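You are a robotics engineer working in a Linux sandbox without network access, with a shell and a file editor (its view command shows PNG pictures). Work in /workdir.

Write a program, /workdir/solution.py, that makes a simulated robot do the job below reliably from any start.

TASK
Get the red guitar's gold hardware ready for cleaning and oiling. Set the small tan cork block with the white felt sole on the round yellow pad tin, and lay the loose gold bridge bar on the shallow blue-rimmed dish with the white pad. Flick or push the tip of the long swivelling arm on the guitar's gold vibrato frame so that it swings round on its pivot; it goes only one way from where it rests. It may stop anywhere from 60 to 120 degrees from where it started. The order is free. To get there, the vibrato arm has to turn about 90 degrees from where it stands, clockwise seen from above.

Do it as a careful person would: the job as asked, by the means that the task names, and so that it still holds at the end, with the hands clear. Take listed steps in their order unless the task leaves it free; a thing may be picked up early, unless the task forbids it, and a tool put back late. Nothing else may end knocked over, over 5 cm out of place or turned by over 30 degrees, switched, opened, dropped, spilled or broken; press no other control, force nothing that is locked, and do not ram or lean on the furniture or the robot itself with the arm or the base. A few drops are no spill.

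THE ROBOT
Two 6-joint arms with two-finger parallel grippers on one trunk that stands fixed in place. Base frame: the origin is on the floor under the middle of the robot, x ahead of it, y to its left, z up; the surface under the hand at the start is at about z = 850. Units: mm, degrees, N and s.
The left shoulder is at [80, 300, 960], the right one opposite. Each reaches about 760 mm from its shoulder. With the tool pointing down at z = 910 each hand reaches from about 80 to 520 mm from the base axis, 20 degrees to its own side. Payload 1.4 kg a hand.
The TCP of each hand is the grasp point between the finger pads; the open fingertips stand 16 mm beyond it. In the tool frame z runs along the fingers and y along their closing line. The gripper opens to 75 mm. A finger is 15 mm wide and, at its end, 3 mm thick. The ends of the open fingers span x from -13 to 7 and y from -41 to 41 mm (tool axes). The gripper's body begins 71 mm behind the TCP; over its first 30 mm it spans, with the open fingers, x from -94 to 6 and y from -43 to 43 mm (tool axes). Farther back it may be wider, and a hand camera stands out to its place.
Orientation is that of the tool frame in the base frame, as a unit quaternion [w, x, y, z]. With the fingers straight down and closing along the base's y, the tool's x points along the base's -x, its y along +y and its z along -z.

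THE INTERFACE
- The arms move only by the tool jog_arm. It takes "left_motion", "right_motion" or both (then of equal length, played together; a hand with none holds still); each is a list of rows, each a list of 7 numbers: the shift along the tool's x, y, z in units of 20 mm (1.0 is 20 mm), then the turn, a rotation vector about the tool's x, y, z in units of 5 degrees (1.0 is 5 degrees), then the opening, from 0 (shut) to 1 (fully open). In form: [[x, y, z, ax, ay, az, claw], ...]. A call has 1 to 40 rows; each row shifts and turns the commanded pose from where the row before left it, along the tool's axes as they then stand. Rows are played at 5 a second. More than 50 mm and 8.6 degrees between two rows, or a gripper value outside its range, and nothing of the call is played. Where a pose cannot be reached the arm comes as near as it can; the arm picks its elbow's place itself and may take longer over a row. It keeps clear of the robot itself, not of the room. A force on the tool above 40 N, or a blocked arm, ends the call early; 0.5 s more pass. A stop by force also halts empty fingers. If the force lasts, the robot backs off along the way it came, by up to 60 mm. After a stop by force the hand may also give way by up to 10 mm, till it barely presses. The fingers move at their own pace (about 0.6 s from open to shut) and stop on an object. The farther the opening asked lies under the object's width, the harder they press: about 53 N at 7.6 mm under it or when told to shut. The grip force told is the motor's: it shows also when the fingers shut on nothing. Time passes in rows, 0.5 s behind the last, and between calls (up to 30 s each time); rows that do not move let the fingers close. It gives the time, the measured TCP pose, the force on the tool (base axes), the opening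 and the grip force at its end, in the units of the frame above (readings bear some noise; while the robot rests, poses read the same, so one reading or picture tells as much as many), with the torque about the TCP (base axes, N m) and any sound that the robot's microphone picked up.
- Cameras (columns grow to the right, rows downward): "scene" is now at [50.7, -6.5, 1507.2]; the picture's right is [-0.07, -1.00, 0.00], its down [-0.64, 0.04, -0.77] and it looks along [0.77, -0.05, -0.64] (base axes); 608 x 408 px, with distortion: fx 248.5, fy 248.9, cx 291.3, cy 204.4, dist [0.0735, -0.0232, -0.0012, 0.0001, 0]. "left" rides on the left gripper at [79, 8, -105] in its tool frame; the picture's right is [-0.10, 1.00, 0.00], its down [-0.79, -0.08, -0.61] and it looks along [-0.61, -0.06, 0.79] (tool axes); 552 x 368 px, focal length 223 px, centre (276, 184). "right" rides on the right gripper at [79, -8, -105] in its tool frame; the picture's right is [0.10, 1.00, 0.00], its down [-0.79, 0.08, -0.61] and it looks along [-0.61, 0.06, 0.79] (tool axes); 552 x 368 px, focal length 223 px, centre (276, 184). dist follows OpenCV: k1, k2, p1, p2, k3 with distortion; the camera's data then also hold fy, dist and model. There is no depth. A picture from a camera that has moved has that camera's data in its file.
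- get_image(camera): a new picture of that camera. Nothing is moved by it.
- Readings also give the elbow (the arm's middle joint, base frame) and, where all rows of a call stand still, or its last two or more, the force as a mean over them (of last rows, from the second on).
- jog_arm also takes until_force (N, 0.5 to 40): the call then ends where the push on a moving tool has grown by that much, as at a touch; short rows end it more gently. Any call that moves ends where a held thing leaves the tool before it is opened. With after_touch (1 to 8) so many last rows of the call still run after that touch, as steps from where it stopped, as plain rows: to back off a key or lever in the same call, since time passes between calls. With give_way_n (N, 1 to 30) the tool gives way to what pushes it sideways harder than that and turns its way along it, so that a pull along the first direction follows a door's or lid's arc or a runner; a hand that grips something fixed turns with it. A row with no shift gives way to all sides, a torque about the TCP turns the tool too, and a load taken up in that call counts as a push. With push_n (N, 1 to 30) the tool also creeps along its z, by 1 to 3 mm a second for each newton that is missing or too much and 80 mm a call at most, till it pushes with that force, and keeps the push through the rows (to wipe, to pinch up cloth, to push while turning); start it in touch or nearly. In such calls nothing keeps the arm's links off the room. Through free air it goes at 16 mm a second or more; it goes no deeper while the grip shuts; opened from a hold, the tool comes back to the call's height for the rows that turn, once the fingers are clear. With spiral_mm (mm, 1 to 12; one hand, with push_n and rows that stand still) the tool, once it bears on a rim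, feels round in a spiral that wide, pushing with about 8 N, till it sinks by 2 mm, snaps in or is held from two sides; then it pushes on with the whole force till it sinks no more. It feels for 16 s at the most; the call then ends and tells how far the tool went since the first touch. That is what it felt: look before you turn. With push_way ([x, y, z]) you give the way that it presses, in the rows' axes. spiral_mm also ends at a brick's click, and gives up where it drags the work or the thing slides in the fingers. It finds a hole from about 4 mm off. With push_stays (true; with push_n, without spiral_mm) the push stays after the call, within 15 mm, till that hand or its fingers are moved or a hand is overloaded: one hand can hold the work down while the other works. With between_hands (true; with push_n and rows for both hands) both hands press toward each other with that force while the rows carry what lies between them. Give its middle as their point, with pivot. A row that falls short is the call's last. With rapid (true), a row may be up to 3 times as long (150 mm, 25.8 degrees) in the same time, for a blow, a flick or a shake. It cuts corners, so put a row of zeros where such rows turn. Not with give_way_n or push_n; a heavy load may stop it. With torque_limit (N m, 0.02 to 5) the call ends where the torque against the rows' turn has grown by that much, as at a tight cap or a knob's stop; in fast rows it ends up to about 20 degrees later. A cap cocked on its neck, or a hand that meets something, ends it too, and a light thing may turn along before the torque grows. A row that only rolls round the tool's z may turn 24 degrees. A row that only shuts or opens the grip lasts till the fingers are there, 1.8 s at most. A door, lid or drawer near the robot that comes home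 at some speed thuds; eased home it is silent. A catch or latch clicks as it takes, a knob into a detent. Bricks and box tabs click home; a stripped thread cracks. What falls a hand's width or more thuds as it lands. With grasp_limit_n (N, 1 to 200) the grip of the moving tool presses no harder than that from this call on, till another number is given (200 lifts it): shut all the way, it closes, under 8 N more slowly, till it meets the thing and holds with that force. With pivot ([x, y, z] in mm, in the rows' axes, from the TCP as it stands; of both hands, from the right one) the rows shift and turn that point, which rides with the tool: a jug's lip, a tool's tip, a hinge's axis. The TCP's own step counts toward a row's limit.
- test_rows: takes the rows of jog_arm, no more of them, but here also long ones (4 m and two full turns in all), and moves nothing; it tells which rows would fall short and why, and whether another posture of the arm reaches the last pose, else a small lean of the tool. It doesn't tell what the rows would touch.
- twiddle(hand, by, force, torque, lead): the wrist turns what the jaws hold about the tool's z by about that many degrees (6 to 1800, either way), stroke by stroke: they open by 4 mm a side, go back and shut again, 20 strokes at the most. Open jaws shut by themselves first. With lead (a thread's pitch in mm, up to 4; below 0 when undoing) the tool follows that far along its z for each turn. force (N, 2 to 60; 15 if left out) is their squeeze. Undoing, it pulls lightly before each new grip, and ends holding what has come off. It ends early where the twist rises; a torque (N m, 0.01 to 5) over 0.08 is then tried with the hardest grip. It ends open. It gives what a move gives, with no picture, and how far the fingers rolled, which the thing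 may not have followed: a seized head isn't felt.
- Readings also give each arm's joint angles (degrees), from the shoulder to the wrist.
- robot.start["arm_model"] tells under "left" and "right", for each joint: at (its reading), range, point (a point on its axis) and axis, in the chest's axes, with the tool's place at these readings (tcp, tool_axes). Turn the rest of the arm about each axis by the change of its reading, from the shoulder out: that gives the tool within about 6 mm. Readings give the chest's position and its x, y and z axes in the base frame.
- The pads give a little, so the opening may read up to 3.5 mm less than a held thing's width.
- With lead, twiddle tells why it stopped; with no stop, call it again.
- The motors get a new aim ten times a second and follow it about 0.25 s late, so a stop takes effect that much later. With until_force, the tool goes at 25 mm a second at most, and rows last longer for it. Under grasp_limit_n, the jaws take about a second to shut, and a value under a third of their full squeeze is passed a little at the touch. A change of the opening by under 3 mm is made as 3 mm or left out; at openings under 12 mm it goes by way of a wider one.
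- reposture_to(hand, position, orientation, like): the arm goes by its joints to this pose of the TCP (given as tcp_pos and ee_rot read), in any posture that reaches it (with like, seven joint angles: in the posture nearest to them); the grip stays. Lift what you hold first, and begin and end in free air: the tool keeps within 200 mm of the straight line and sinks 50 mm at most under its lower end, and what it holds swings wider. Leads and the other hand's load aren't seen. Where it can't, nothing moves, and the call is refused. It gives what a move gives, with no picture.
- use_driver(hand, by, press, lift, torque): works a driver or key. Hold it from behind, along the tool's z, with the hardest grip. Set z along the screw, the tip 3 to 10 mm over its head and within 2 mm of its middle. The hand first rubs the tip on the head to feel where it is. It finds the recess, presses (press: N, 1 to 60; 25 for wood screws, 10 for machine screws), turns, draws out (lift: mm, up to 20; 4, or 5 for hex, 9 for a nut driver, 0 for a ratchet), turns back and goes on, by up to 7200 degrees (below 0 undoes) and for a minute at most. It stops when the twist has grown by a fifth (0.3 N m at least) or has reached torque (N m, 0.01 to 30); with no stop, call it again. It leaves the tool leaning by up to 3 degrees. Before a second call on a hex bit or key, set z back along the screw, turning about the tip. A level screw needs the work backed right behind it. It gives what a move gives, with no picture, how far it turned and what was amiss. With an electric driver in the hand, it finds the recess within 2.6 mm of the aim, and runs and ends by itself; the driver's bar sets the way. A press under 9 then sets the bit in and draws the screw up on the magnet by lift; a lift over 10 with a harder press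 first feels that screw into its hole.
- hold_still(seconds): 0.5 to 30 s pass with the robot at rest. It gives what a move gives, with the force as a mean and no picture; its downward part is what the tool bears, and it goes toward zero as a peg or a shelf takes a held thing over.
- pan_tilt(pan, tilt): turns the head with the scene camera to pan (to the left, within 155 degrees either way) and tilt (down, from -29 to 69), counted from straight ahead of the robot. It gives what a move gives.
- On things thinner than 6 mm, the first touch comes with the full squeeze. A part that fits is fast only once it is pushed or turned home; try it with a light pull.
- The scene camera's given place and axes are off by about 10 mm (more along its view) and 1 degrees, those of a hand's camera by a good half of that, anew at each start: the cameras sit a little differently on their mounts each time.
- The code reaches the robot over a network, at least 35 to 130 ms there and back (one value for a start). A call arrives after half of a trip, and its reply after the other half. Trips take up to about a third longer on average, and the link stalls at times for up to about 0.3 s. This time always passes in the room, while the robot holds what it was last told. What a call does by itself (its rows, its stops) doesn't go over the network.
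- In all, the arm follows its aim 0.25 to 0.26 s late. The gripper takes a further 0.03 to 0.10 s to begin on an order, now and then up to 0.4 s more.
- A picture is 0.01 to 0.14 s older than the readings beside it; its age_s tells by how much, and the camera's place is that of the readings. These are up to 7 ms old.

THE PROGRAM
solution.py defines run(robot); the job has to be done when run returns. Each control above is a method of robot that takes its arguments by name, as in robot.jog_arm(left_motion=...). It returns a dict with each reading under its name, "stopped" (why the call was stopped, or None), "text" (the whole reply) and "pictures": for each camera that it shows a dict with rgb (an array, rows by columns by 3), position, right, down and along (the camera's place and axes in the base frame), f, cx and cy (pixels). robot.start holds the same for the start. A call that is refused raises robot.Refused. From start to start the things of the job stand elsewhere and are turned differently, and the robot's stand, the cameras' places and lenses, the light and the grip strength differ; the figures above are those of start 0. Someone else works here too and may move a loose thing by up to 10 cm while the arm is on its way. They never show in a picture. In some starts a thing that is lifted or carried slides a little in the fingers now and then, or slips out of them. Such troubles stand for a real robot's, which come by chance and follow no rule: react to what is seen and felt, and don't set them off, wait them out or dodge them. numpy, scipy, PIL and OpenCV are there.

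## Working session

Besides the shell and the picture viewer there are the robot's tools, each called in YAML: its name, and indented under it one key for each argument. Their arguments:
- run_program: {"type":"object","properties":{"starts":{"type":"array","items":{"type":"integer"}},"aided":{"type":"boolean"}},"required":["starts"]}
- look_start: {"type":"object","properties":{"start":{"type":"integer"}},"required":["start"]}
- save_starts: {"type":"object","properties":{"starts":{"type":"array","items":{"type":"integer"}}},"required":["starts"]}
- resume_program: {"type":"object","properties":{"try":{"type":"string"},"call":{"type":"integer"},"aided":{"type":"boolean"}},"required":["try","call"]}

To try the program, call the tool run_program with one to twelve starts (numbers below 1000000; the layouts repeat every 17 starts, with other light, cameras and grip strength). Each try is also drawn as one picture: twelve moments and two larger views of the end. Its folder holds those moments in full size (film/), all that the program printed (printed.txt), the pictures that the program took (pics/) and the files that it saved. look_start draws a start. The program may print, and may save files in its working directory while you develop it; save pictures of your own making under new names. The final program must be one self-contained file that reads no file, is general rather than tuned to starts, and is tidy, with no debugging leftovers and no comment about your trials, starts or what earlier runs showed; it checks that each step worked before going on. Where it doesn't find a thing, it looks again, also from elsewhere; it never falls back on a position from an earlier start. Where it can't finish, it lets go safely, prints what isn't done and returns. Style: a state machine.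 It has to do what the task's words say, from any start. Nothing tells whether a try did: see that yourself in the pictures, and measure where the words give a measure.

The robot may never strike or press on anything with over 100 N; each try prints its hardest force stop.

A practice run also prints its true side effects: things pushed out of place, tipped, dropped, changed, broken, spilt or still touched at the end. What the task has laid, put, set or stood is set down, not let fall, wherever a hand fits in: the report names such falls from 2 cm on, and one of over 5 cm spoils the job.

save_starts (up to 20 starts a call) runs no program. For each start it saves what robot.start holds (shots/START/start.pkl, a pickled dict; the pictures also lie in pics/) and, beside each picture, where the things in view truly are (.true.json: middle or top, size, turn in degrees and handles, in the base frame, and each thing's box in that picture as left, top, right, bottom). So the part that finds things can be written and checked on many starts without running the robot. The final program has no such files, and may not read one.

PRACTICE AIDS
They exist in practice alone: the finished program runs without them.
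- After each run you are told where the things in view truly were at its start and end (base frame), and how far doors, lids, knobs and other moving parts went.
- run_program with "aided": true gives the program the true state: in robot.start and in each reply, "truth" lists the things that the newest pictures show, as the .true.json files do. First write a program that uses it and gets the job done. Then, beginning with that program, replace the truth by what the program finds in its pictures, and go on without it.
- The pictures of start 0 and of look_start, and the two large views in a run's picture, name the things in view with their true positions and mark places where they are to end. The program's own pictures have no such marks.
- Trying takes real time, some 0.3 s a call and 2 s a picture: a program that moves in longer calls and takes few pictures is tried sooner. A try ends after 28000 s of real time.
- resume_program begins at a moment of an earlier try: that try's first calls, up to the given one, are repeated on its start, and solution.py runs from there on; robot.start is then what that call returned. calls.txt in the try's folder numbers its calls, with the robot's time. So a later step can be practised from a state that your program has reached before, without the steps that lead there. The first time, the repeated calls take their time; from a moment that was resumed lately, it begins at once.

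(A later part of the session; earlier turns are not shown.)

run_program:
  starts: [85004,88599,92188,95776,99355,102935,106530,110125,113698,117292,120871,124460]

```text
start 85004: the program ran to its end; ended at 192 s after 133 calls; force stops 0; side effects: none; picture: runs/024_start85004/film.png
truly, at the start (base frame, mm): felt polishing block middle [446.0, -44.0, 864.0], turned 104.0 degrees; oil pad tin middle [521.0, -170.0, 856.0], turned 31.0 degrees; gold guitar bridge middle [469.0, 180.0, 857.0], turned -77.0 degrees; alcohol pad dish middle [522.0, 290.0, 856.0], turned 98.0 degrees; vibrato arm middle [813.0, 179.0, 942.0], turned to 0.0 degrees (shut 0.0, open 130.0); guitar pick middle [448.0, -250.0, 851.0], turned -90.0 degrees; gold control knob middle [400.0, 130.0, 857.0], turned -90.0 degrees; gold control knob middle [598.0, 372.0, 857.0], turned -90.0 degrees; soldering block middle [620.0, -285.0, 859.0], turned -90.0 degrees; guitar pick middle [596.0, -121.0, 851.0], turned 40.0 degrees; brass wool tip cleaner middle [650.0, -470.0, 863.0], turned -90.0 degrees; guitar pick middle [692.0, -179.0, 853.0], turned 110.0 degrees; soldering iron middle [719.0, -370.0, 898.0], turned 180.0 degrees; tone link middle [747.0, 348.0, 905.0]; iron stand middle [745.0, -370.0, 878.0], turned -90.0 degrees; copper earth claw middle [595.0, -605.0, 854.0], turned -65.0 degrees
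truly, at the end (base frame, mm): felt polishing block middle [520.0, -172.0, 875.0], turned 31.0 degrees; oil pad tin middle [521.0, -170.0, 856.0], turned 31.0 degrees; gold guitar bridge middle [521.0, 293.0, 868.0], turned -46.0 degrees; alcohol pad dish middle [522.0, 290.0, 856.0], turned 98.0 degrees; vibrato arm middle [824.0, 245.0, 942.0], turned to 84.0 degrees (shut 0.0, open 130.0); guitar pick middle [448.0, -250.0, 851.0], turned -90.0 degrees; gold control knob middle [598.0, 372.0, 857.0], turned -90.0 degrees; gold control knob middle [620.0, 410.0, 857.0], turned -90.0 degrees; gold control knob middle [400.0, 130.0, 857.0], turned -90.0 degrees; gold control knob middle [635.0, 480.0, 857.0], turned -90.0 degrees; soldering block middle [620.0, -285.0, 859.0], turned -90.0 degrees; brass wool tip cleaner middle [650.0, -470.0, 863.0], turned -90.0 degrees; copper earth claw middle [595.0, -605.0, 854.0], turned -65.0 degrees; felt oil dauber middle [610.0, 630.0, 877.0], turned -55.0 degrees; copper earth claw middle [655.0, -600.0, 854.0], turned 70.0 degrees; guitar pick middle [596.0, -121.0, 851.0], turned 40.0 degrees
truly, parts that move: vibrato arm turns from 0 (shut) to 130 (open) degrees: 0 at the start, 0 to 84 on the way, 84 at the end; vibrato rocker turns from -2 (shut) to 12 (open) degrees: -0 at the start, -0.7 to 0.5 on the way, 0.2 at the end; bridge tone pot shaft turns from 0 (shut) to 300 (open) degrees: 205 at the start, 205 to 205 on the way, 205 at the end; bridge volume pot shaft turns from 0 (shut) to 300 (open) degrees: 260 at the start, 260 to 260 on the way, 260 at the end

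start 88599: the program ran to its end; ended at 163 s after 122 calls; force stops 0; side effects: none; picture: runs/024_start88599/film.png
truly, at the start (base frame, mm): felt polishing block middle [462.0, -35.0, 864.0], turned 125.0 degrees; oil pad tin middle [533.0, -170.0, 856.0], turned -67.0 degrees; gold guitar bridge middle [467.0, 133.0, 857.0], turned -130.0 degrees; alcohol pad dish middle [443.0, 284.0, 856.0], turned -59.0 degrees; vibrato arm middle [813.0, 79.0, 942.0], turned to 0.0 degrees (shut 0.0, open 130.0); guitar pick middle [448.0, -350.0, 851.0], turned -90.0 degrees; gold control knob middle [598.0, 272.0, 857.0], turned -90.0 degrees; guitar pick middle [596.0, -221.0, 851.0], turned 40.0 degrees; gold control knob middle [620.0, 310.0, 857.0], turned -90.0 degrees; soldering block middle [620.0, -385.0, 859.0], turned -90.0 degrees; gold control knob middle [635.0, 380.0, 857.0], turned -90.0 degrees; gold control knob middle [400.0, 30.0, 857.0], turned -90.0 degrees; guitar pick middle [692.0, -279.0, 853.0], turned 110.0 degrees; felt oil dauber middle [610.0, 530.0, 877.0], turned -55.0 degrees; tone link middle [747.0, 248.0, 905.0]; guitar pick middle [750.0, -297.0, 853.0], turned -15.0 degrees
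truly, at the end (base frame, mm): felt polishing block middle [529.0, -172.0, 875.0], turned 105.0 degrees; oil pad tin middle [533.0, -170.0, 856.0], turned -67.0 degrees; gold guitar bridge middle [443.0, 284.0, 868.0], turned -105.0 degrees; alcohol pad dish middle [443.0, 284.0, 856.0], turned -59.0 degrees; vibrato arm middle [823.0, 145.0, 942.0], turned to 83.2 degrees (shut 0.0, open 130.0); guitar pick middle [448.0, -350.0, 851.0], turned -90.0 degrees; felt oil dauber middle [610.0, 530.0, 877.0], turned -55.0 degrees; soldering block middle [620.0, -385.0, 859.0], turned -90.0 degrees; gold control knob middle [598.0, 272.0, 857.0], turned -90.0 degrees; gold control knob middle [635.0, 380.0, 857.0], turned -90.0 degrees; gold control knob middle [620.0, 310.0, 857.0], turned -90.0 degrees; guitar pick middle [596.0, -221.0, 851.0], turned 40.0 degrees; brass wool tip cleaner middle [650.0, -570.0, 863.0], turned -90.0 degrees; guitar pick middle [692.0, -279.0, 853.0], turned 110.0 degrees; gold control knob middle [400.0, 30.0, 857.0], turned -90.0 degrees; soldering iron middle [719.0, -470.0, 898.0], turned 180.0 degrees
truly, parts that move: vibrato arm turns from 0 (shut) to 130 (open) degrees: 0 at the start, 0 to 83.2 on the way, 83.2 at the end; neck tone pot shaft turns from 0 (shut) to 300 (open) degrees: 95 at the start, 95 to 95 on the way, 95 at the end; bridge tone pot shaft turns from 0 (shut) to 300 (open) degrees: 205 at the start, 205 to 205 on the way, 205 at the end; bridge volume pot shaft turns from 0 (shut) to 300 (open) degrees: 260 at the start, 260 to 260 on the way, 260 at the end; vibrato rocker turns from -2 (shut) to 12 (open) degrees: -0 at the start, -0.3 to 0.4 on the way, 0.2 at the end

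start 92188: the program ran to its end; ended at 182 s after 134 calls; force stops 0; side effects: none; picture: runs/024_start92188/film.png
truly, at the start (base frame, mm): felt polishing block middle [425.0, -29.0, 864.0], turned 17.0 degrees; oil pad tin middle [510.0, -151.0, 856.0], turned 39.0 degrees; gold guitar bridge middle [519.0, 146.0, 857.0], turned 154.0 degrees; alcohol pad dish middle [361.0, 236.0, 856.0], turned -13.0 degrees; vibrato arm middle [813.0, 79.0, 942.0], turned to 0.0 degrees (shut 0.0, open 130.0); guitar pick middle [448.0, -350.0, 851.0], turned -90.0 degrees; gold control knob middle [598.0, 272.0, 857.0], turned -90.0 degrees; guitar pick middle [596.0, -221.0, 851.0], turned 40.0 degrees; gold control knob middle [620.0, 310.0, 857.0], turned -90.0 degrees; soldering block middle [620.0, -385.0, 859.0], turned -90.0 degrees; gold control knob middle [635.0, 380.0, 857.0], turned -90.0 degrees; gold control knob middle [400.0, 30.0, 857.0], turned -90.0 degrees; guitar pick middle [692.0, -279.0, 853.0], turned 110.0 degrees; felt oil dauber middle [610.0, 530.0, 877.0], turned -55.0 degrees; guitar pick middle [750.0, -297.0, 853.0], turned -15.0 degrees; tone link middle [747.0, 248.0, 905.0]
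truly, at the end (base frame, mm): felt polishing block middle [509.0, -151.0, 875.0], turned 16.0 degrees; oil pad tin middle [510.0, -151.0, 856.0], turned 39.0 degrees; gold guitar bridge middle [362.0, 236.0, 868.0], turned 165.0 degrees; alcohol pad dish middle [361.0, 236.0, 856.0], turned -13.0 degrees; vibrato arm middle [822.0, 144.0, 942.0], turned to 82.0 degrees (shut 0.0, open 130.0); guitar pick middle [448.0, -350.0, 851.0], turned -90.0 degrees; soldering block middle [620.0, -385.0, 859.0], turned -90.0 degrees; felt oil dauber middle [610.0, 530.0, 877.0], turned -55.0 degrees; gold control knob middle [598.0, 272.0, 857.0], turned -90.0 degrees; gold control knob middle [635.0, 380.0, 857.0], turned -90.0 degrees; gold control knob middle [620.0, 310.0, 857.0], turned -90.0 degrees; guitar pick middle [596.0, -221.0, 851.0], turned 40.0 degrees; brass wool tip cleaner middle [650.0, -570.0, 863.0], turned -90.0 degrees; guitar pick middle [692.0, -279.0, 853.0], turned 110.0 degrees; gold control knob middle [400.0, 30.0, 857.0], turned -90.0 degrees; soldering iron middle [719.0, -470.0, 898.0], turned 180.0 degrees
truly, parts that move: vibrato arm turns from 0 (shut) to 130 (open) degrees: 0 at the start, 0 to 82 on the way, 82 at the end; bridge tone pot shaft turns from 0 (shut) to 300 (open) degrees: 205 at the start, 205 to 205 on the way, 205 at the end; bridge volume pot shaft turns from 0 (shut) to 300 (open) degrees: 260 at the start, 260 to 260 on the way, 260 at the end; vibrato rocker turns from -2 (shut) to 12 (open) degrees: -0 at the start, -0.2 to 0.7 on the way, 0.2 at the end; neck tone pot shaft turns from 0 (shut) to 300 (open) degrees: 95 at the start, 95 to 95 on the way, 95 at the end

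start 95776: the program ran to its end; ended at 194 s after 140 calls; force stops 0; side effects: none; picture: runs/024_start95776/film.png
truly, at the start (base frame, mm): felt polishing block middle [540.0, 106.0, 864.0], turned 92.0 degrees; oil pad tin middle [458.0, -89.0, 856.0], turned -154.0 degrees; gold guitar bridge middle [432.0, 303.0, 857.0], turned -131.0 degrees; alcohol pad dish middle [445.0, 413.0, 856.0], turned 144.0 degrees; vibrato arm middle [813.0, 179.0, 942.0], turned to 0.0 degrees (shut 0.0, open 130.0); guitar pick middle [448.0, -250.0, 851.0], turned -90.0 degrees; gold control knob middle [400.0, 130.0, 857.0], turned -90.0 degrees; gold control knob middle [598.0, 372.0, 857.0], turned -90.0 degrees; soldering block middle [620.0, -285.0, 859.0], turned -90.0 degrees; guitar pick middle [596.0, -121.0, 851.0], turned 40.0 degrees; brass wool tip cleaner middle [650.0, -470.0, 863.0], turned -90.0 degrees; guitar pick middle [692.0, -179.0, 853.0], turned 110.0 degrees; soldering iron middle [719.0, -370.0, 898.0], turned 180.0 degrees; tone link middle [747.0, 348.0, 905.0]; iron stand middle [745.0, -370.0, 878.0], turned -90.0 degrees; copper earth claw middle [595.0, -605.0, 854.0], turned -65.0 degrees
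truly, at the end (base frame, mm): felt polishing block middle [457.0, -105.0, 875.0], turned 121.0 degrees; oil pad tin middle [457.0, -109.0, 856.0], turned -155.0 degrees; gold guitar bridge middle [439.0, 416.0, 868.0], turned -120.0 degrees; alcohol pad dish middle [439.0, 416.0, 856.0], turned 144.0 degrees; vibrato arm middle [825.0, 246.0, 942.0], turned to 85.1 degrees (shut 0.0, open 130.0); guitar pick middle [448.0, -250.0, 851.0], turned -90.0 degrees; gold control knob middle [598.0, 372.0, 857.0], turned -90.0 degrees; gold control knob middle [620.0, 410.0, 857.0], turned -90.0 degrees; gold control knob middle [400.0, 130.0, 857.0], turned -90.0 degrees; gold control knob middle [635.0, 480.0, 857.0], turned -90.0 degrees; soldering block middle [620.0, -285.0, 859.0], turned -90.0 degrees; brass wool tip cleaner middle [650.0, -470.0, 863.0], turned -90.0 degrees; copper earth claw middle [595.0, -605.0, 854.0], turned -65.0 degrees; felt oil dauber middle [610.0, 630.0, 877.0], turned -55.0 degrees; copper earth claw middle [655.0, -600.0, 854.0], turned 70.0 degrees; copper earth claw middle [625.0, -660.0, 854.0], turned -140.0 degrees
truly, parts that move: vibrato arm turns from 0 (shut) to 130 (open) degrees: 0 at the start, 0 to 85.1 on the way, 85.1 at the end; vibrato rocker turns from -2 (shut) to 12 (open) degrees: -0 at the start, -0.8 to 0.2 on the way, 0.2 at the end; bridge volume pot shaft turns from 0 (shut) to 300 (open) degrees: 260 at the start, 260 to 260 on the way, 260 at the end; bridge tone pot shaft turns from 0 (shut) to 300 (open) degrees: 205 at the start, 205 to 205 on the way, 205 at the end; neck tone pot shaft turns from 0 (shut) to 300 (open) degrees: 95 at the start, 95 to 95 on the way, 95 at the end

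start 99355: the program ran to its end; ended at 266 s after 201 calls; force stops 0; side effects: none; picture: runs/024_start99355/film.png
truly, at the start (base frame, mm): felt polishing block middle [410.0, -169.0, 864.0], turned -109.0 degrees; oil pad tin middle [526.0, -173.0, 856.0], turned 56.0 degrees; gold guitar bridge middle [541.0, -16.0, 857.0], turned -121.0 degrees; alcohol pad dish middle [443.0, 230.0, 856.0], turned -61.0 degrees; vibrato arm middle [813.0, -21.0, 942.0], turned to 0.0 degrees (shut 0.0, open 130.0); guitar pick middle [448.0, -450.0, 851.0], turned -90.0 degrees; guitar pick middle [596.0, -321.0, 851.0], turned 40.0 degrees; gold control knob middle [400.0, -70.0, 857.0], turned -90.0 degrees; gold control knob middle [598.0, 172.0, 857.0], turned -90.0 degrees; gold control knob middle [635.0, 280.0, 857.0], turned -90.0 degrees; gold control knob middle [620.0, 210.0, 857.0], turned -90.0 degrees; soldering block middle [620.0, -485.0, 859.0], turned -90.0 degrees; guitar pick middle [692.0, -379.0, 853.0], turned 110.0 degrees; tone link middle [747.0, 148.0, 905.0]; neck tone pot middle [762.0, 177.0, 914.0], turned -118.0 degrees; meter key middle [742.0, 508.0, 875.0], slid to -0.0 (shut 0.0, open 2.0)
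truly, at the end (base frame, mm): felt polishing block middle [525.0, -174.0, 875.0], turned -149.0 degrees; oil pad tin middle [526.0, -173.0, 856.0], turned 56.0 degrees; gold guitar bridge middle [541.0, -16.0, 857.0], turned -121.0 degrees; alcohol pad dish middle [443.0, 230.0, 856.0], turned -61.0 degrees; vibrato arm middle [823.0, 44.0, 942.0], turned to 82.0 degrees (shut 0.0, open 130.0); guitar pick middle [448.0, -450.0, 851.0], turned -90.0 degrees; felt oil dauber middle [610.0, 430.0, 877.0], turned -55.0 degrees; guitar pick middle [596.0, -321.0, 851.0], turned 40.0 degrees; soldering block middle [620.0, -485.0, 859.0], turned -90.0 degrees; gold control knob middle [635.0, 280.0, 857.0], turned -90.0 degrees; gold control knob middle [400.0, -70.0, 857.0], turned -90.0 degrees; gold control knob middle [620.0, 210.0, 857.0], turned -90.0 degrees; guitar pick middle [692.0, -379.0, 853.0], turned 110.0 degrees; gold control knob middle [598.0, 172.0, 857.0], turned -90.0 degrees; brass wool tip cleaner middle [650.0, -670.0, 863.0], turned -90.0 degrees; guitar pick middle [750.0, -397.0, 853.0], turned -15.0 degrees
truly, parts that move: vibrato arm turns from 0 (shut) to 130 (open) degrees: 0 at the start, 0 to 82 on the way, 82 at the end; meter key slides from 0 (shut) to 2 (open) mm: -0 at the start, -0 to -0 on the way, -0 at the end; neck tone pot shaft turns from 0 (shut) to 300 (open) degrees: 95 at the start, 95 to 95 on the way, 95 at the end; bridge tone pot shaft turns from 0 (shut) to 300 (open) degrees: 205 at the start, 205 to 205 on the way, 205 at the end; vibrato rocker turns from -2 (shut) to 12 (open) degrees: -0 at the start, -0 to 0.4 on the way, 0.2 at the end; bridge volume pot shaft turns from 0 (shut) to 300 (open) degrees: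 260 at the start, 260 to 260 on the way, 260 at the end
Not done: the bridge bar is not on the dish.

start 102935: the program ran to its end; ended at 196 s after 139 calls; force stops 0; side effects: none; picture: runs/024_start102935/film.png
truly, at the start (base frame, mm): felt polishing block middle [494.0, -92.0, 864.0], turned 25.0 degrees; oil pad tin middle [479.0, -271.0, 856.0], turned -111.0 degrees; gold guitar bridge middle [462.0, -25.0, 857.0], turned 20.0 degrees; alcohol pad dish middle [476.0, 188.0, 856.0], turned -147.0 degrees; vibrato arm middle [813.0, -21.0, 942.0], turned to 0.0 degrees (shut 0.0, open 130.0); guitar pick middle [448.0, -450.0, 851.0], turned -90.0 degrees; guitar pick middle [596.0, -321.0, 851.0], turned 40.0 degrees; gold control knob middle [400.0, -70.0, 857.0], turned -90.0 degrees; gold control knob middle [598.0, 172.0, 857.0], turned -90.0 degrees; gold control knob middle [635.0, 280.0, 857.0], turned -90.0 degrees; gold control knob middle [620.0, 210.0, 857.0], turned -90.0 degrees; soldering block middle [620.0, -485.0, 859.0], turned -90.0 degrees; tone link middle [747.0, 148.0, 905.0]; neck tone pot middle [762.0, 177.0, 914.0], turned -118.0 degrees; meter key middle [742.0, 508.0, 875.0], slid to -0.0 (shut 0.0, open 2.0); gauss meter middle [774.0, 515.0, 863.0], turned -78.0 degrees
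truly, at the end (base frame, mm): felt polishing block middle [480.0, -271.0, 875.0], turned 14.0 degrees; oil pad tin middle [479.0, -271.0, 856.0], turned -111.0 degrees; gold guitar bridge middle [478.0, 190.0, 868.0], turned 45.0 degrees; alcohol pad dish middle [476.0, 188.0, 856.0], turned -147.0 degrees; vibrato arm middle [822.0, 44.0, 942.0], turned to 81.4 degrees (shut 0.0, open 130.0); guitar pick middle [448.0, -450.0, 851.0], turned -90.0 degrees; felt oil dauber middle [610.0, 430.0, 877.0], turned -55.0 degrees; guitar pick middle [596.0, -321.0, 851.0], turned 40.0 degrees; soldering block middle [620.0, -485.0, 859.0], turned -90.0 degrees; gold control knob middle [635.0, 280.0, 857.0], turned -90.0 degrees; gold control knob middle [400.0, -70.0, 857.0], turned -90.0 degrees; gold control knob middle [620.0, 210.0, 857.0], turned -90.0 degrees; guitar pick middle [692.0, -379.0, 853.0], turned 110.0 degrees; gold control knob middle [598.0, 172.0, 857.0], turned -90.0 degrees; brass wool tip cleaner middle [650.0, -670.0, 863.0], turned -90.0 degrees; guitar pick middle [750.0, -397.0, 853.0], turned -15.0 degrees
truly, parts that move: vibrato arm turns from 0 (shut) to 130 (open) degrees: 0 at the start, 0 to 81.4 on the way, 81.4 at the end; meter key slides from 0 (shut) to 2 (open) mm: -0 at the start, -0 to -0 on the way, -0 at the end; neck tone pot shaft turns from 0 (shut) to 300 (open) degrees: 95 at the start, 95 to 95 on the way, 95 at the end; bridge tone pot shaft turns from 0 (shut) to 300 (open) degrees: 205 at the start, 205 to 205 on the way, 205 at the end; vibrato rocker turns from -2 (shut) to 12 (open) degrees: -0 at the start, -0.2 to 0.3 on the way, 0.2 at the end; bridge volume pot shaft turns from 0 (shut) to 300 (open) degrees: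 260 at the start, 260 to 260 on the way, 260 at the end

start 106530: the program ran to its end; ended at 174 s after 127 calls; force stops 0; side effects: none; picture: runs/024_start106530/film.png
truly, at the start (base frame, mm): felt polishing block middle [555.0, -63.0, 864.0], turned 56.0 degrees; oil pad tin middle [388.0, -67.0, 856.0], turned -96.0 degrees; gold guitar bridge middle [416.0, 175.0, 857.0], turned -178.0 degrees; alcohol pad dish middle [438.0, 312.0, 856.0], turned 82.0 degrees; vibrato arm middle [813.0, 179.0, 942.0], turned to 0.0 degrees (shut 0.0, open 130.0); guitar pick middle [448.0, -250.0, 851.0], turned -90.0 degrees; gold control knob middle [400.0, 130.0, 857.0], turned -90.0 degrees; gold control knob middle [598.0, 372.0, 857.0], turned -90.0 degrees; soldering block middle [620.0, -285.0, 859.0], turned -90.0 degrees; guitar pick middle [596.0, -121.0, 851.0], turned 40.0 degrees; brass wool tip cleaner middle [650.0, -470.0, 863.0], turned -90.0 degrees; guitar pick middle [692.0, -179.0, 853.0], turned 110.0 degrees; soldering iron middle [719.0, -370.0, 898.0], turned 180.0 degrees; tone link middle [747.0, 348.0, 905.0]; iron stand middle [745.0, -370.0, 878.0], turned -90.0 degrees; copper earth claw middle [595.0, -605.0, 854.0], turned -65.0 degrees
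truly, at the end (base frame, mm): felt polishing block middle [389.0, -64.0, 875.0], turned 60.0 degrees; oil pad tin middle [388.0, -67.0, 856.0], turned -96.0 degrees; gold guitar bridge middle [438.0, 312.0, 868.0], turned -151.0 degrees; alcohol pad dish middle [438.0, 312.0, 856.0], turned 82.0 degrees; vibrato arm middle [824.0, 245.0, 942.0], turned to 83.8 degrees (shut 0.0, open 130.0); guitar pick middle [448.0, -250.0, 851.0], turned -90.0 degrees; gold control knob middle [598.0, 372.0, 857.0], turned -90.0 degrees; gold control knob middle [620.0, 410.0, 857.0], turned -90.0 degrees; gold control knob middle [400.0, 130.0, 857.0], turned -90.0 degrees; gold control knob middle [635.0, 480.0, 857.0], turned -90.0 degrees; soldering block middle [620.0, -285.0, 859.0], turned -90.0 degrees; brass wool tip cleaner middle [650.0, -470.0, 863.0], turned -90.0 degrees; copper earth claw middle [595.0, -605.0, 854.0], turned -65.0 degrees; felt oil dauber middle [610.0, 630.0, 877.0], turned -55.0 degrees; copper earth claw middle [655.0, -600.0, 854.0], turned 70.0 degrees; copper earth claw middle [625.0, -660.0, 854.0], turned -140.0 degrees
truly, parts that move: vibrato arm turns from 0 (shut) to 130 (open) degrees: 0 at the start, 0 to 83.8 on the way, 83.8 at the end; vibrato rocker turns from -2 (shut) to 12 (open) degrees: -0 at the start, -0 to 0.6 on the way, 0.2 at the end; bridge volume pot shaft turns from 0 (shut) to 300 (open) degrees: 260 at the start, 260 to 260 on the way, 260 at the end; bridge tone pot shaft turns from 0 (shut) to 300 (open) degrees: 205 at the start, 205 to 205 on the way, 205 at the end

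start 110125: the program ran to its end; ended at 208 s after 148 calls; force stops 0; side effects: none; picture: runs/024_start110125/film.png
truly, at the start (base frame, mm): felt polishing block middle [496.0, -88.0, 864.0], turned -9.0 degrees; oil pad tin middle [461.0, -291.0, 856.0], turned 159.0 degrees; gold guitar bridge middle [422.0, 109.0, 857.0], turned -39.0 degrees; alcohol pad dish middle [495.0, 333.0, 856.0], turned -110.0 degrees; vibrato arm middle [813.0, 79.0, 942.0], turned to 0.0 degrees (shut 0.0, open 130.0); guitar pick middle [448.0, -350.0, 851.0], turned -90.0 degrees; gold control knob middle [598.0, 272.0, 857.0], turned -90.0 degrees; guitar pick middle [596.0, -221.0, 851.0], turned 40.0 degrees; gold control knob middle [620.0, 310.0, 857.0], turned -90.0 degrees; soldering block middle [620.0, -385.0, 859.0], turned -90.0 degrees; gold control knob middle [400.0, 30.0, 857.0], turned -90.0 degrees; guitar pick middle [692.0, -279.0, 853.0], turned 110.0 degrees; felt oil dauber middle [610.0, 530.0, 877.0], turned -55.0 degrees; tone link middle [747.0, 248.0, 905.0]; guitar pick middle [750.0, -297.0, 853.0], turned -15.0 degrees; neck tone pot middle [762.0, 277.0, 914.0], turned -118.0 degrees
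truly, at the end (base frame, mm): felt polishing block middle [455.0, -294.0, 875.0], turned -31.0 degrees; oil pad tin middle [461.0, -291.0, 856.0], turned 159.0 degrees; gold guitar bridge middle [494.0, 335.0, 868.0], turned -31.0 degrees; alcohol pad dish middle [495.0, 333.0, 856.0], turned -110.0 degrees; vibrato arm middle [822.0, 144.0, 942.0], turned to 81.9 degrees (shut 0.0, open 130.0); guitar pick middle [448.0, -350.0, 851.0], turned -90.0 degrees; felt oil dauber middle [610.0, 530.0, 877.0], turned -55.0 degrees; soldering block middle [620.0, -385.0, 859.0], turned -90.0 degrees; gold control knob middle [598.0, 272.0, 857.0], turned -90.0 degrees; gold control knob middle [635.0, 380.0, 857.0], turned -90.0 degrees; gold control knob middle [620.0, 310.0, 857.0], turned -90.0 degrees; guitar pick middle [596.0, -221.0, 851.0], turned 40.0 degrees; brass wool tip cleaner middle [650.0, -570.0, 863.0], turned -90.0 degrees; guitar pick middle [692.0, -279.0, 853.0], turned 110.0 degrees; copper earth claw middle [595.0, -705.0, 854.0], turned -65.0 degrees; gold control knob middle [400.0, 30.0, 857.0], turned -90.0 degrees
truly, parts that move: vibrato arm turns from 0 (shut) to 130 (open) degrees: 0 at the start, 0 to 81.9 on the way, 81.9 at the end; bridge tone pot shaft turns from 0 (shut) to 300 (open) degrees: 205 at the start, 205 to 205 on the way, 205 at the end; vibrato rocker turns from -2 (shut) to 12 (open) degrees: -0 at the start, -1.1 to 0.2 on the way, 0.2 at the end; bridge volume pot shaft turns from 0 (shut) to 300 (open) degrees: 260 at the start, 260 to 260 on the way, 260 at the end

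start 113698: the program ran to its end; ended at 196 s after 144 calls; force stops 0; side effects: none; picture: runs/024_start113698/film.png
truly, at the start (base frame, mm): felt polishing block middle [454.0, -133.0, 864.0], turned 45.0 degrees; oil pad tin middle [531.0, -282.0, 856.0], turned 25.0 degrees; gold guitar bridge middle [463.0, -35.0, 857.0], turned -37.0 degrees; alcohol pad dish middle [453.0, 232.0, 856.0], turned -94.0 degrees; vibrato arm middle [813.0, -21.0, 942.0], turned to 0.0 degrees (shut 0.0, open 130.0); guitar pick middle [448.0, -450.0, 851.0], turned -90.0 degrees; guitar pick middle [596.0, -321.0, 851.0], turned 40.0 degrees; gold control knob middle [400.0, -70.0, 857.0], turned -90.0 degrees; gold control knob middle [598.0, 172.0, 857.0], turned -90.0 degrees; gold control knob middle [635.0, 280.0, 857.0], turned -90.0 degrees; gold control knob middle [620.0, 210.0, 857.0], turned -90.0 degrees; soldering block middle [620.0, -485.0, 859.0], turned -90.0 degrees; guitar pick middle [692.0, -379.0, 853.0], turned 110.0 degrees; tone link middle [747.0, 148.0, 905.0]; neck tone pot middle [762.0, 177.0, 914.0], turned -118.0 degrees; meter key middle [742.0, 508.0, 875.0], slid to -0.0 (shut 0.0, open 2.0)
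truly, at the end (base frame, mm): felt polishing block middle [529.0, -283.0, 875.0], turned 16.0 degrees; oil pad tin middle [531.0, -282.0, 856.0], turned 25.0 degrees; gold guitar bridge middle [453.0, 229.0, 868.0], turned -15.0 degrees; alcohol pad dish middle [452.0, 227.0, 856.0], turned -94.0 degrees; vibrato arm middle [822.0, 44.0, 942.0], turned to 81.6 degrees (shut 0.0, open 130.0); guitar pick middle [448.0, -450.0, 851.0], turned -90.0 degrees; felt oil dauber middle [610.0, 430.0, 877.0], turned -55.0 degrees; guitar pick middle [596.0, -321.0, 851.0], turned 40.0 degrees; soldering block middle [620.0, -485.0, 859.0], turned -90.0 degrees; gold control knob middle [635.0, 280.0, 857.0], turned -90.0 degrees; gold control knob middle [400.0, -70.0, 857.0], turned -90.0 degrees; gold control knob middle [620.0, 210.0, 857.0], turned -90.0 degrees; guitar pick middle [692.0, -379.0, 853.0], turned 110.0 degrees; gold control knob middle [598.0, 172.0, 857.0], turned -90.0 degrees; brass wool tip cleaner middle [650.0, -670.0, 863.0], turned -90.0 degrees; guitar pick middle [750.0, -397.0, 853.0], turned -15.0 degrees
truly, parts that move: vibrato arm turns from 0 (shut) to 130 (open) degrees: 0 at the start, 0 to 81.6 on the way, 81.6 at the end; meter key slides from 0 (shut) to 2 (open) mm: -0 at the start, -0 to -0 on the way, -0 at the end; neck tone pot shaft turns from 0 (shut) to 300 (open) degrees: 95 at the start, 95 to 95 on the way, 95 at the end; bridge tone pot shaft turns from 0 (shut) to 300 (open) degrees: 205 at the start, 205 to 205 on the way, 205 at the end; vibrato rocker turns from -2 (shut) to 12 (open) degrees: -0 at the start, -0.2 to 0.7 on the way, 0.2 at the end; bridge volume pot shaft turns from 0 (shut) to 300 (open) degrees: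 260 at the start, 260 to 260 on the way, 260 at the end

start 117292: the program ran to its end; ended at 186 s after 136 calls; force stops 0; side effects: none; picture: runs/024_start117292/film.png
truly, at the start (base frame, mm): felt polishing block middle [534.0, 19.0, 864.0], turned 166.0 degrees; oil pad tin middle [393.0, -129.0, 856.0], turned -163.0 degrees; gold guitar bridge middle [480.0, 315.0, 857.0], turned 89.0 degrees; alcohol pad dish middle [401.0, 241.0, 856.0], turned 145.0 degrees; vibrato arm middle [813.0, 179.0, 942.0], turned to 0.0 degrees (shut 0.0, open 130.0); guitar pick middle [448.0, -250.0, 851.0], turned -90.0 degrees; gold control knob middle [400.0, 130.0, 857.0], turned -90.0 degrees; gold control knob middle [598.0, 372.0, 857.0], turned -90.0 degrees; soldering block middle [620.0, -285.0, 859.0], turned -90.0 degrees; guitar pick middle [596.0, -121.0, 851.0], turned 40.0 degrees; guitar pick middle [692.0, -179.0, 853.0], turned 110.0 degrees; tone link middle [747.0, 348.0, 905.0]; soldering iron middle [719.0, -370.0, 898.0], turned 180.0 degrees; iron stand middle [745.0, -370.0, 878.0], turned -90.0 degrees; copper earth claw middle [595.0, -605.0, 854.0], turned -65.0 degrees; guitar pick middle [750.0, -197.0, 853.0], turned -15.0 degrees
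truly, at the end (base frame, mm): felt polishing block middle [392.0, -131.0, 875.0], turned 136.0 degrees; oil pad tin middle [393.0, -129.0, 856.0], turned -163.0 degrees; gold guitar bridge middle [399.0, 240.0, 868.0], turned 90.0 degrees; alcohol pad dish middle [401.0, 241.0, 856.0], turned 145.0 degrees; vibrato arm middle [825.0, 246.0, 942.0], turned to 85.8 degrees (shut 0.0, open 130.0); guitar pick middle [448.0, -250.0, 851.0], turned -90.0 degrees; gold control knob middle [598.0, 372.0, 857.0], turned -90.0 degrees; gold control knob middle [620.0, 410.0, 857.0], turned -90.0 degrees; gold control knob middle [400.0, 130.0, 857.0], turned -90.0 degrees; gold control knob middle [635.0, 480.0, 857.0], turned -90.0 degrees; soldering block middle [620.0, -285.0, 859.0], turned -90.0 degrees; brass wool tip cleaner middle [650.0, -470.0, 863.0], turned -90.0 degrees; copper earth claw middle [595.0, -605.0, 854.0], turned -65.0 degrees; felt oil dauber middle [610.0, 630.0, 877.0], turned -55.0 degrees; copper earth claw middle [655.0, -600.0, 854.0], turned 70.0 degrees; copper earth claw middle [625.0, -660.0, 854.0], turned -140.0 degrees
truly, parts that move: vibrato arm turns from 0 (shut) to 130 (open) degrees: 0 at the start, 0 to 85.8 on the way, 85.8 at the end; vibrato rocker turns from -2 (shut) to 12 (open) degrees: -0 at the start, -0.1 to 0.2 on the way, 0.2 at the end; bridge volume pot shaft turns from 0 (shut) to 300 (open) degrees: 260 at the start, 260 to 260 on the way, 260 at the end; bridge tone pot shaft turns from 0 (shut) to 300 (open) degrees: 205 at the start, 205 to 205 on the way, 205 at the end; neck tone pot shaft turns from 0 (shut) to 300 (open) degrees: 95 at the start, 95 to 95 on the way, 95 at the end

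start 120871: the program ran to its end; ended at 187 s after 131 calls; force stops 0; side effects: none; picture: runs/024_start120871/film.png
truly, at the start (base frame, mm): felt polishing block middle [421.0, -51.0, 864.0], turned -72.0 degrees; oil pad tin middle [501.0, -198.0, 856.0], turned 3.0 degrees; gold guitar bridge middle [508.0, 7.0, 857.0], turned -17.0 degrees; alcohol pad dish middle [447.0, 292.0, 856.0], turned 114.0 degrees; vibrato arm middle [813.0, 79.0, 942.0], turned to 0.0 degrees (shut 0.0, open 130.0); guitar pick middle [448.0, -350.0, 851.0], turned -90.0 degrees; gold control knob middle [598.0, 272.0, 857.0], turned -90.0 degrees; guitar pick middle [596.0, -221.0, 851.0], turned 40.0 degrees; gold control knob middle [620.0, 310.0, 857.0], turned -90.0 degrees; soldering block middle [620.0, -385.0, 859.0], turned -90.0 degrees; gold control knob middle [400.0, 30.0, 857.0], turned -90.0 degrees; guitar pick middle [692.0, -279.0, 853.0], turned 110.0 degrees; felt oil dauber middle [610.0, 530.0, 877.0], turned -55.0 degrees; tone link middle [747.0, 248.0, 905.0]; guitar pick middle [750.0, -297.0, 853.0], turned -15.0 degrees; neck tone pot middle [762.0, 277.0, 914.0], turned -118.0 degrees
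truly, at the end (base frame, mm): felt polishing block middle [499.0, -198.0, 875.0], turned -90.0 degrees; oil pad tin middle [501.0, -198.0, 856.0], turned 3.0 degrees; gold guitar bridge middle [444.0, 291.0, 868.0], turned 14.0 degrees; alcohol pad dish middle [447.0, 292.0, 856.0], turned 114.0 degrees; vibrato arm middle [823.0, 144.0, 942.0], turned to 82.0 degrees (shut 0.0, open 130.0); guitar pick middle [448.0, -350.0, 851.0], turned -90.0 degrees; soldering block middle [620.0, -385.0, 859.0], turned -90.0 degrees; felt oil dauber middle [610.0, 530.0, 877.0], turned -55.0 degrees; gold control knob middle [598.0, 272.0, 857.0], turned -90.0 degrees; gold control knob middle [635.0, 380.0, 857.0], turned -90.0 degrees; gold control knob middle [620.0, 310.0, 857.0], turned -90.0 degrees; guitar pick middle [596.0, -221.0, 851.0], turned 40.0 degrees; brass wool tip cleaner middle [650.0, -570.0, 863.0], turned -90.0 degrees; guitar pick middle [692.0, -279.0, 853.0], turned 110.0 degrees; gold control knob middle [400.0, 30.0, 857.0], turned -90.0 degrees; soldering iron middle [719.0, -470.0, 898.0], turned 180.0 degrees
truly, parts that move: vibrato arm turns from 0 (shut) to 130 (open) degrees: 0 at the start, 0 to 82 on the way, 82 at the end; bridge tone pot shaft turns from 0 (shut) to 300 (open) degrees: 205 at the start, 205 to 205 on the way, 205 at the end; bridge volume pot shaft turns from 0 (shut) to 300 (open) degrees: 260 at the start, 260 to 260 on the way, 260 at the end; vibrato rocker turns from -2 (shut) to 12 (open) degrees: -0 at the start, -0.2 to 0.5 on the way, 0.2 at the end

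start 124460: the program ran to its end; ended at 183 s after 134 calls; force stops 0; side effects: none; picture: runs/024_start124460/film.png
truly, at the start (base frame, mm): felt polishing block middle [467.0, 17.0, 864.0], turned 53.0 degrees; oil pad tin middle [507.0, -78.0, 856.0], turned 150.0 degrees; gold guitar bridge middle [528.0, 151.0, 857.0], turned -5.0 degrees; alcohol pad dish middle [411.0, 177.0, 856.0], turned 159.0 degrees; vibrato arm middle [813.0, 79.0, 942.0], turned to 0.0 degrees (shut 0.0, open 130.0); guitar pick middle [448.0, -350.0, 851.0], turned -90.0 degrees; gold control knob middle [598.0, 272.0, 857.0], turned -90.0 degrees; guitar pick middle [596.0, -221.0, 851.0], turned 40.0 degrees; gold control knob middle [620.0, 310.0, 857.0], turned -90.0 degrees; soldering block middle [620.0, -385.0, 859.0], turned -90.0 degrees; gold control knob middle [635.0, 380.0, 857.0], turned -90.0 degrees; gold control knob middle [400.0, 30.0, 857.0], turned -90.0 degrees; guitar pick middle [692.0, -279.0, 853.0], turned 110.0 degrees; felt oil dauber middle [610.0, 530.0, 877.0], turned -55.0 degrees; tone link middle [747.0, 248.0, 905.0]; guitar pick middle [750.0, -297.0, 853.0], turned -15.0 degrees
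truly, at the end (base frame, mm): felt polishing block middle [509.0, -79.0, 875.0], turned 46.0 degrees; oil pad tin middle [507.0, -78.0, 856.0], turned 150.0 degrees; gold guitar bridge middle [410.0, 176.0, 868.0], turned 0.0 degrees; alcohol pad dish middle [411.0, 177.0, 856.0], turned 159.0 degrees; vibrato arm middle [822.0, 144.0, 942.0], turned to 81.9 degrees (shut 0.0, open 130.0); guitar pick middle [448.0, -350.0, 851.0], turned -90.0 degrees; soldering block middle [620.0, -385.0, 859.0], turned -90.0 degrees; felt oil dauber middle [610.0, 530.0, 877.0], turned -55.0 degrees; gold control knob middle [598.0, 272.0, 857.0], turned -90.0 degrees; gold control knob middle [635.0, 380.0, 857.0], turned -90.0 degrees; gold control knob middle [620.0, 310.0, 857.0], turned -90.0 degrees; guitar pick middle [596.0, -221.0, 851.0], turned 40.0 degrees; brass wool tip cleaner middle [650.0, -570.0, 863.0], turned -90.0 degrees; guitar pick middle [692.0, -279.0, 853.0], turned 110.0 degrees; gold control knob middle [400.0, 30.0, 857.0], turned -90.0 degrees; soldering iron middle [719.0, -470.0, 898.0], turned 180.0 degrees
truly, parts that move: vibrato arm turns from 0 (shut) to 130 (open) degrees: 0 at the start, 0 to 81.9 on the way, 81.9 at the end; bridge tone pot shaft turns from 0 (shut) to 300 (open) degrees: 205 at the start, 205 to 205 on the way, 205 at the end; bridge volume pot shaft turns from 0 (shut) to 300 (open) degrees: 260 at the start, 260 to 260 on the way, 260 at the end; vibrato rocker turns from -2 (shut) to 12 (open) degrees: -0 at the start, -0.1 to 0.9 on the way, 0.2 at the end
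```

```bash
cd /workdir; md5sum solution.py tmp/final_v2.py; ls runs | tail -20; cat runs/024_start99355/printed.txt; cat runs/024_start99355/calls.txt | cut -c1-160 | head -220
```

```text
7f1e0f9c13f01d9526886a4e6644db16  solution.py
7f1e0f9c13f01d9526886a4e6644db16  tmp/final_v2.py
022_start50318
022_start52641
022_start54963
022_start57298
022_start59619
023_start1024
023_start50318
024_start102935
024_start106530
024_start110125
024_start113698
024_start117292
024_start120871
024_start124460
024_start85004
024_start88599
024_start92188
024_start95776
024_start99355
m8
Not done: the bridge bar is not on the dish.
1 1.0 s jog_arm
2 2.0 s jog_arm
3 3.5 s jog_arm
4 4.9 s jog_arm
5 6.6 s jog_arm
6 6.8 s get_image
7 9.2 s jog_arm
8 9.3 s get_image
9 11.7 s jog_arm
10 11.8 s get_image
11 14.3 s jog_arm
12 14.5 s get_image
13 17.0 s jog_arm
14 17.2 s get_image
15 19.1 s jog_arm
16 19.2 s get_image
17 22.2 s jog_arm
18 22.3 s get_image
19 25.0 s jog_arm
20 26.7 s jog_arm
21 26.8 s get_image
22 29.4 s jog_arm
23 29.5 s get_image
24 32.0 s jog_arm
25 32.1 s get_image
26 35.3 s jog_arm
27 35.4 s get_image
28 38.3 s jog_arm
29 38.4 s get_image
30 40.6 s jog_arm
31 40.8 s get_image
32 43.8 s jog_arm
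33 43.9 s get_image
34 47.2 s jog_arm
35 48.4 s pan_tilt
36 48.6 s get_image
37 52.3 s pan_tilt
38 52.5 s get_image
39 58.4 s jog_arm
40 58.5 s get_image
41 60.9 s jog_arm
42 61.1 s get_image
43 68.4 s jog_arm
44 69.7 s jog_arm
45 70.7 s jog_arm
46 72.6 s jog_arm
47 74.4 s jog_arm
48 75.7 s jog_arm
49 77.1 s jog_arm
50 78.4 s jog_arm
51 79.6 s jog_arm
52 80.9 s jog_arm
53 82.2 s jog_arm
54 83.5 s jog_arm
55 84.7 s jog_arm
56 85.8 s jog_arm
57 86.8 s jog_arm
58 88.5 s jog_arm
59 89.7 s jog_arm
60 91.2 s jog_arm
61 92.5 s jog_arm
62 93.8 s jog_arm
63 95.1 s jog_arm
64 96.3 s jog_arm
65 99.4 s jog_arm
66 100.9 s jog_arm
67 101.0 s get_image
68 102.0 s jog_arm
69 102.2 s get_image
70 106.2 s jog_arm
71 107.4 s pan_tilt
72 107.5 s get_image
73 112.5 s jog_arm
74 112.6 s get_image
75 114.9 s jog_arm
76 115.0 s get_image
77 122.3 s jog_arm
78 123.6 s jog_arm
79 124.6 s jog_arm
80 125.5 s jog_arm
81 126.8 s jog_arm
82 127.6 s jog_arm
83 128.7 s jog_arm
84 129.7 s jog_arm
85 131.2 s jog_arm
86 132.5 s jog_arm
87 133.9 s jog_arm
88 135.3 s jog_arm
89 136.4 s jog_arm
90 137.6 s jog_arm
91 138.9 s jog_arm
92 141.3 s jog_arm
93 142.4 s jog_arm
94 142.5 s get_image
95 143.6 s jog_arm
96 143.7 s get_image
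97 148.0 s jog_arm
98 149.1 s pan_tilt
99 149.2 s get_image
100 153.9 s jog_arm
101 154.0 s get_image
102 155.8 s jog_arm
103 156.9 s jog_arm
104 157.8 s jog_arm
105 157.9 s get_image
106 160.0 s jog_arm
107 161.2 s jog_arm
108 162.7 s jog_arm
109 162.9 s get_image
110 164.5 s jog_arm
111 164.6 s get_image
112 166.4 s jog_arm
113 167.7 s jog_arm
114 168.9 s jog_arm
115 169.0 s get_image
116 170.7 s jog_arm
117 170.8 s get_image
118 172.8 s jog_arm
119 174.0 s jog_arm
120 175.0 s jog_arm
121 175.1 s get_image
122 176.7 s jog_arm
123 176.8 s get_image
124 178.6 s jog_arm
125 179.8 s jog_arm
126 181.1 s jog_arm
127 181.2 s get_image
128 182.9 s jog_arm
129 183.0 s get_image
130 184.9 s jog_arm
131 186.1 s jog_arm
132 187.2 s jog_arm
133 187.3 s get_image
134 189.0 s jog_arm
135 189.1 s get_image
136 190.9 s jog_arm
137 192.1 s jog_arm
138 193.4 s jog_arm
139 193.6 s get_image
140 195.4 s jog_arm
141 196.2 s jog_arm
142 197.1 s jog_arm
143 197.9 s jog_arm
144 198.1 s get_image
145 199.7 s jog_arm
146 200.9 s jog_arm
147 202.2 s jog_arm
148 202.3 s get_image
149 204.0 s jog_arm
150 204.1 s get_image
151 206.0 s jog_arm
152 207.2 s jog_arm
153 208.5 s jog_arm
154 208.6 s get_image
155 210.5 s jog_arm
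156 210.6 s get_image
157 212.4 s jog_arm
158 213.7 s jog_arm
159 214.7 s jog_arm
160 214.9 s get_image
161 216.5 s jog_arm
162 216.6 s get_image
163 218.5 s jog_arm
164 219.7 s jog_arm
165 221.0 s jog_arm
166 221.1 s get_image
167 222.8 s jog_arm
168 223.6 s jog_arm
169 224.6 s jog_arm
170 225.4 s jog_arm
171 225.6 s get_image
172 227.4 s jog_arm
173 228.6 s jog_arm
174 229.9 s jog_arm
175 230.0 s get_image
176 231.7 s jog_arm
177 231.8 s get_image
178 233.7 s jog_arm
179 234.9 s jog_arm
180 238.4 s jog_arm
181 239.5 s pan_tilt
182 239.6 s get_image
183 244.7 s jog_arm
184 244.8 s get_image
185 246.2 s jog_arm
186 246.4 s get_image
187 248.4 s jog_arm
188 249.5 s jog_arm
189 250.6 s jog_arm
190 252.4 s jog_arm
191 253.6 s jog_arm
192 255.7 s jog_arm
193 255.8 s get_image
194 257.1 s jog_arm
195 258.2 s jog_arm
196 259.4 s jog_arm
197 261.1 s jog_arm
198 262.3 s jog_arm
199 265.1 s jog_arm
200 266.3 s pan_tilt
201 266.4 s get_image
```

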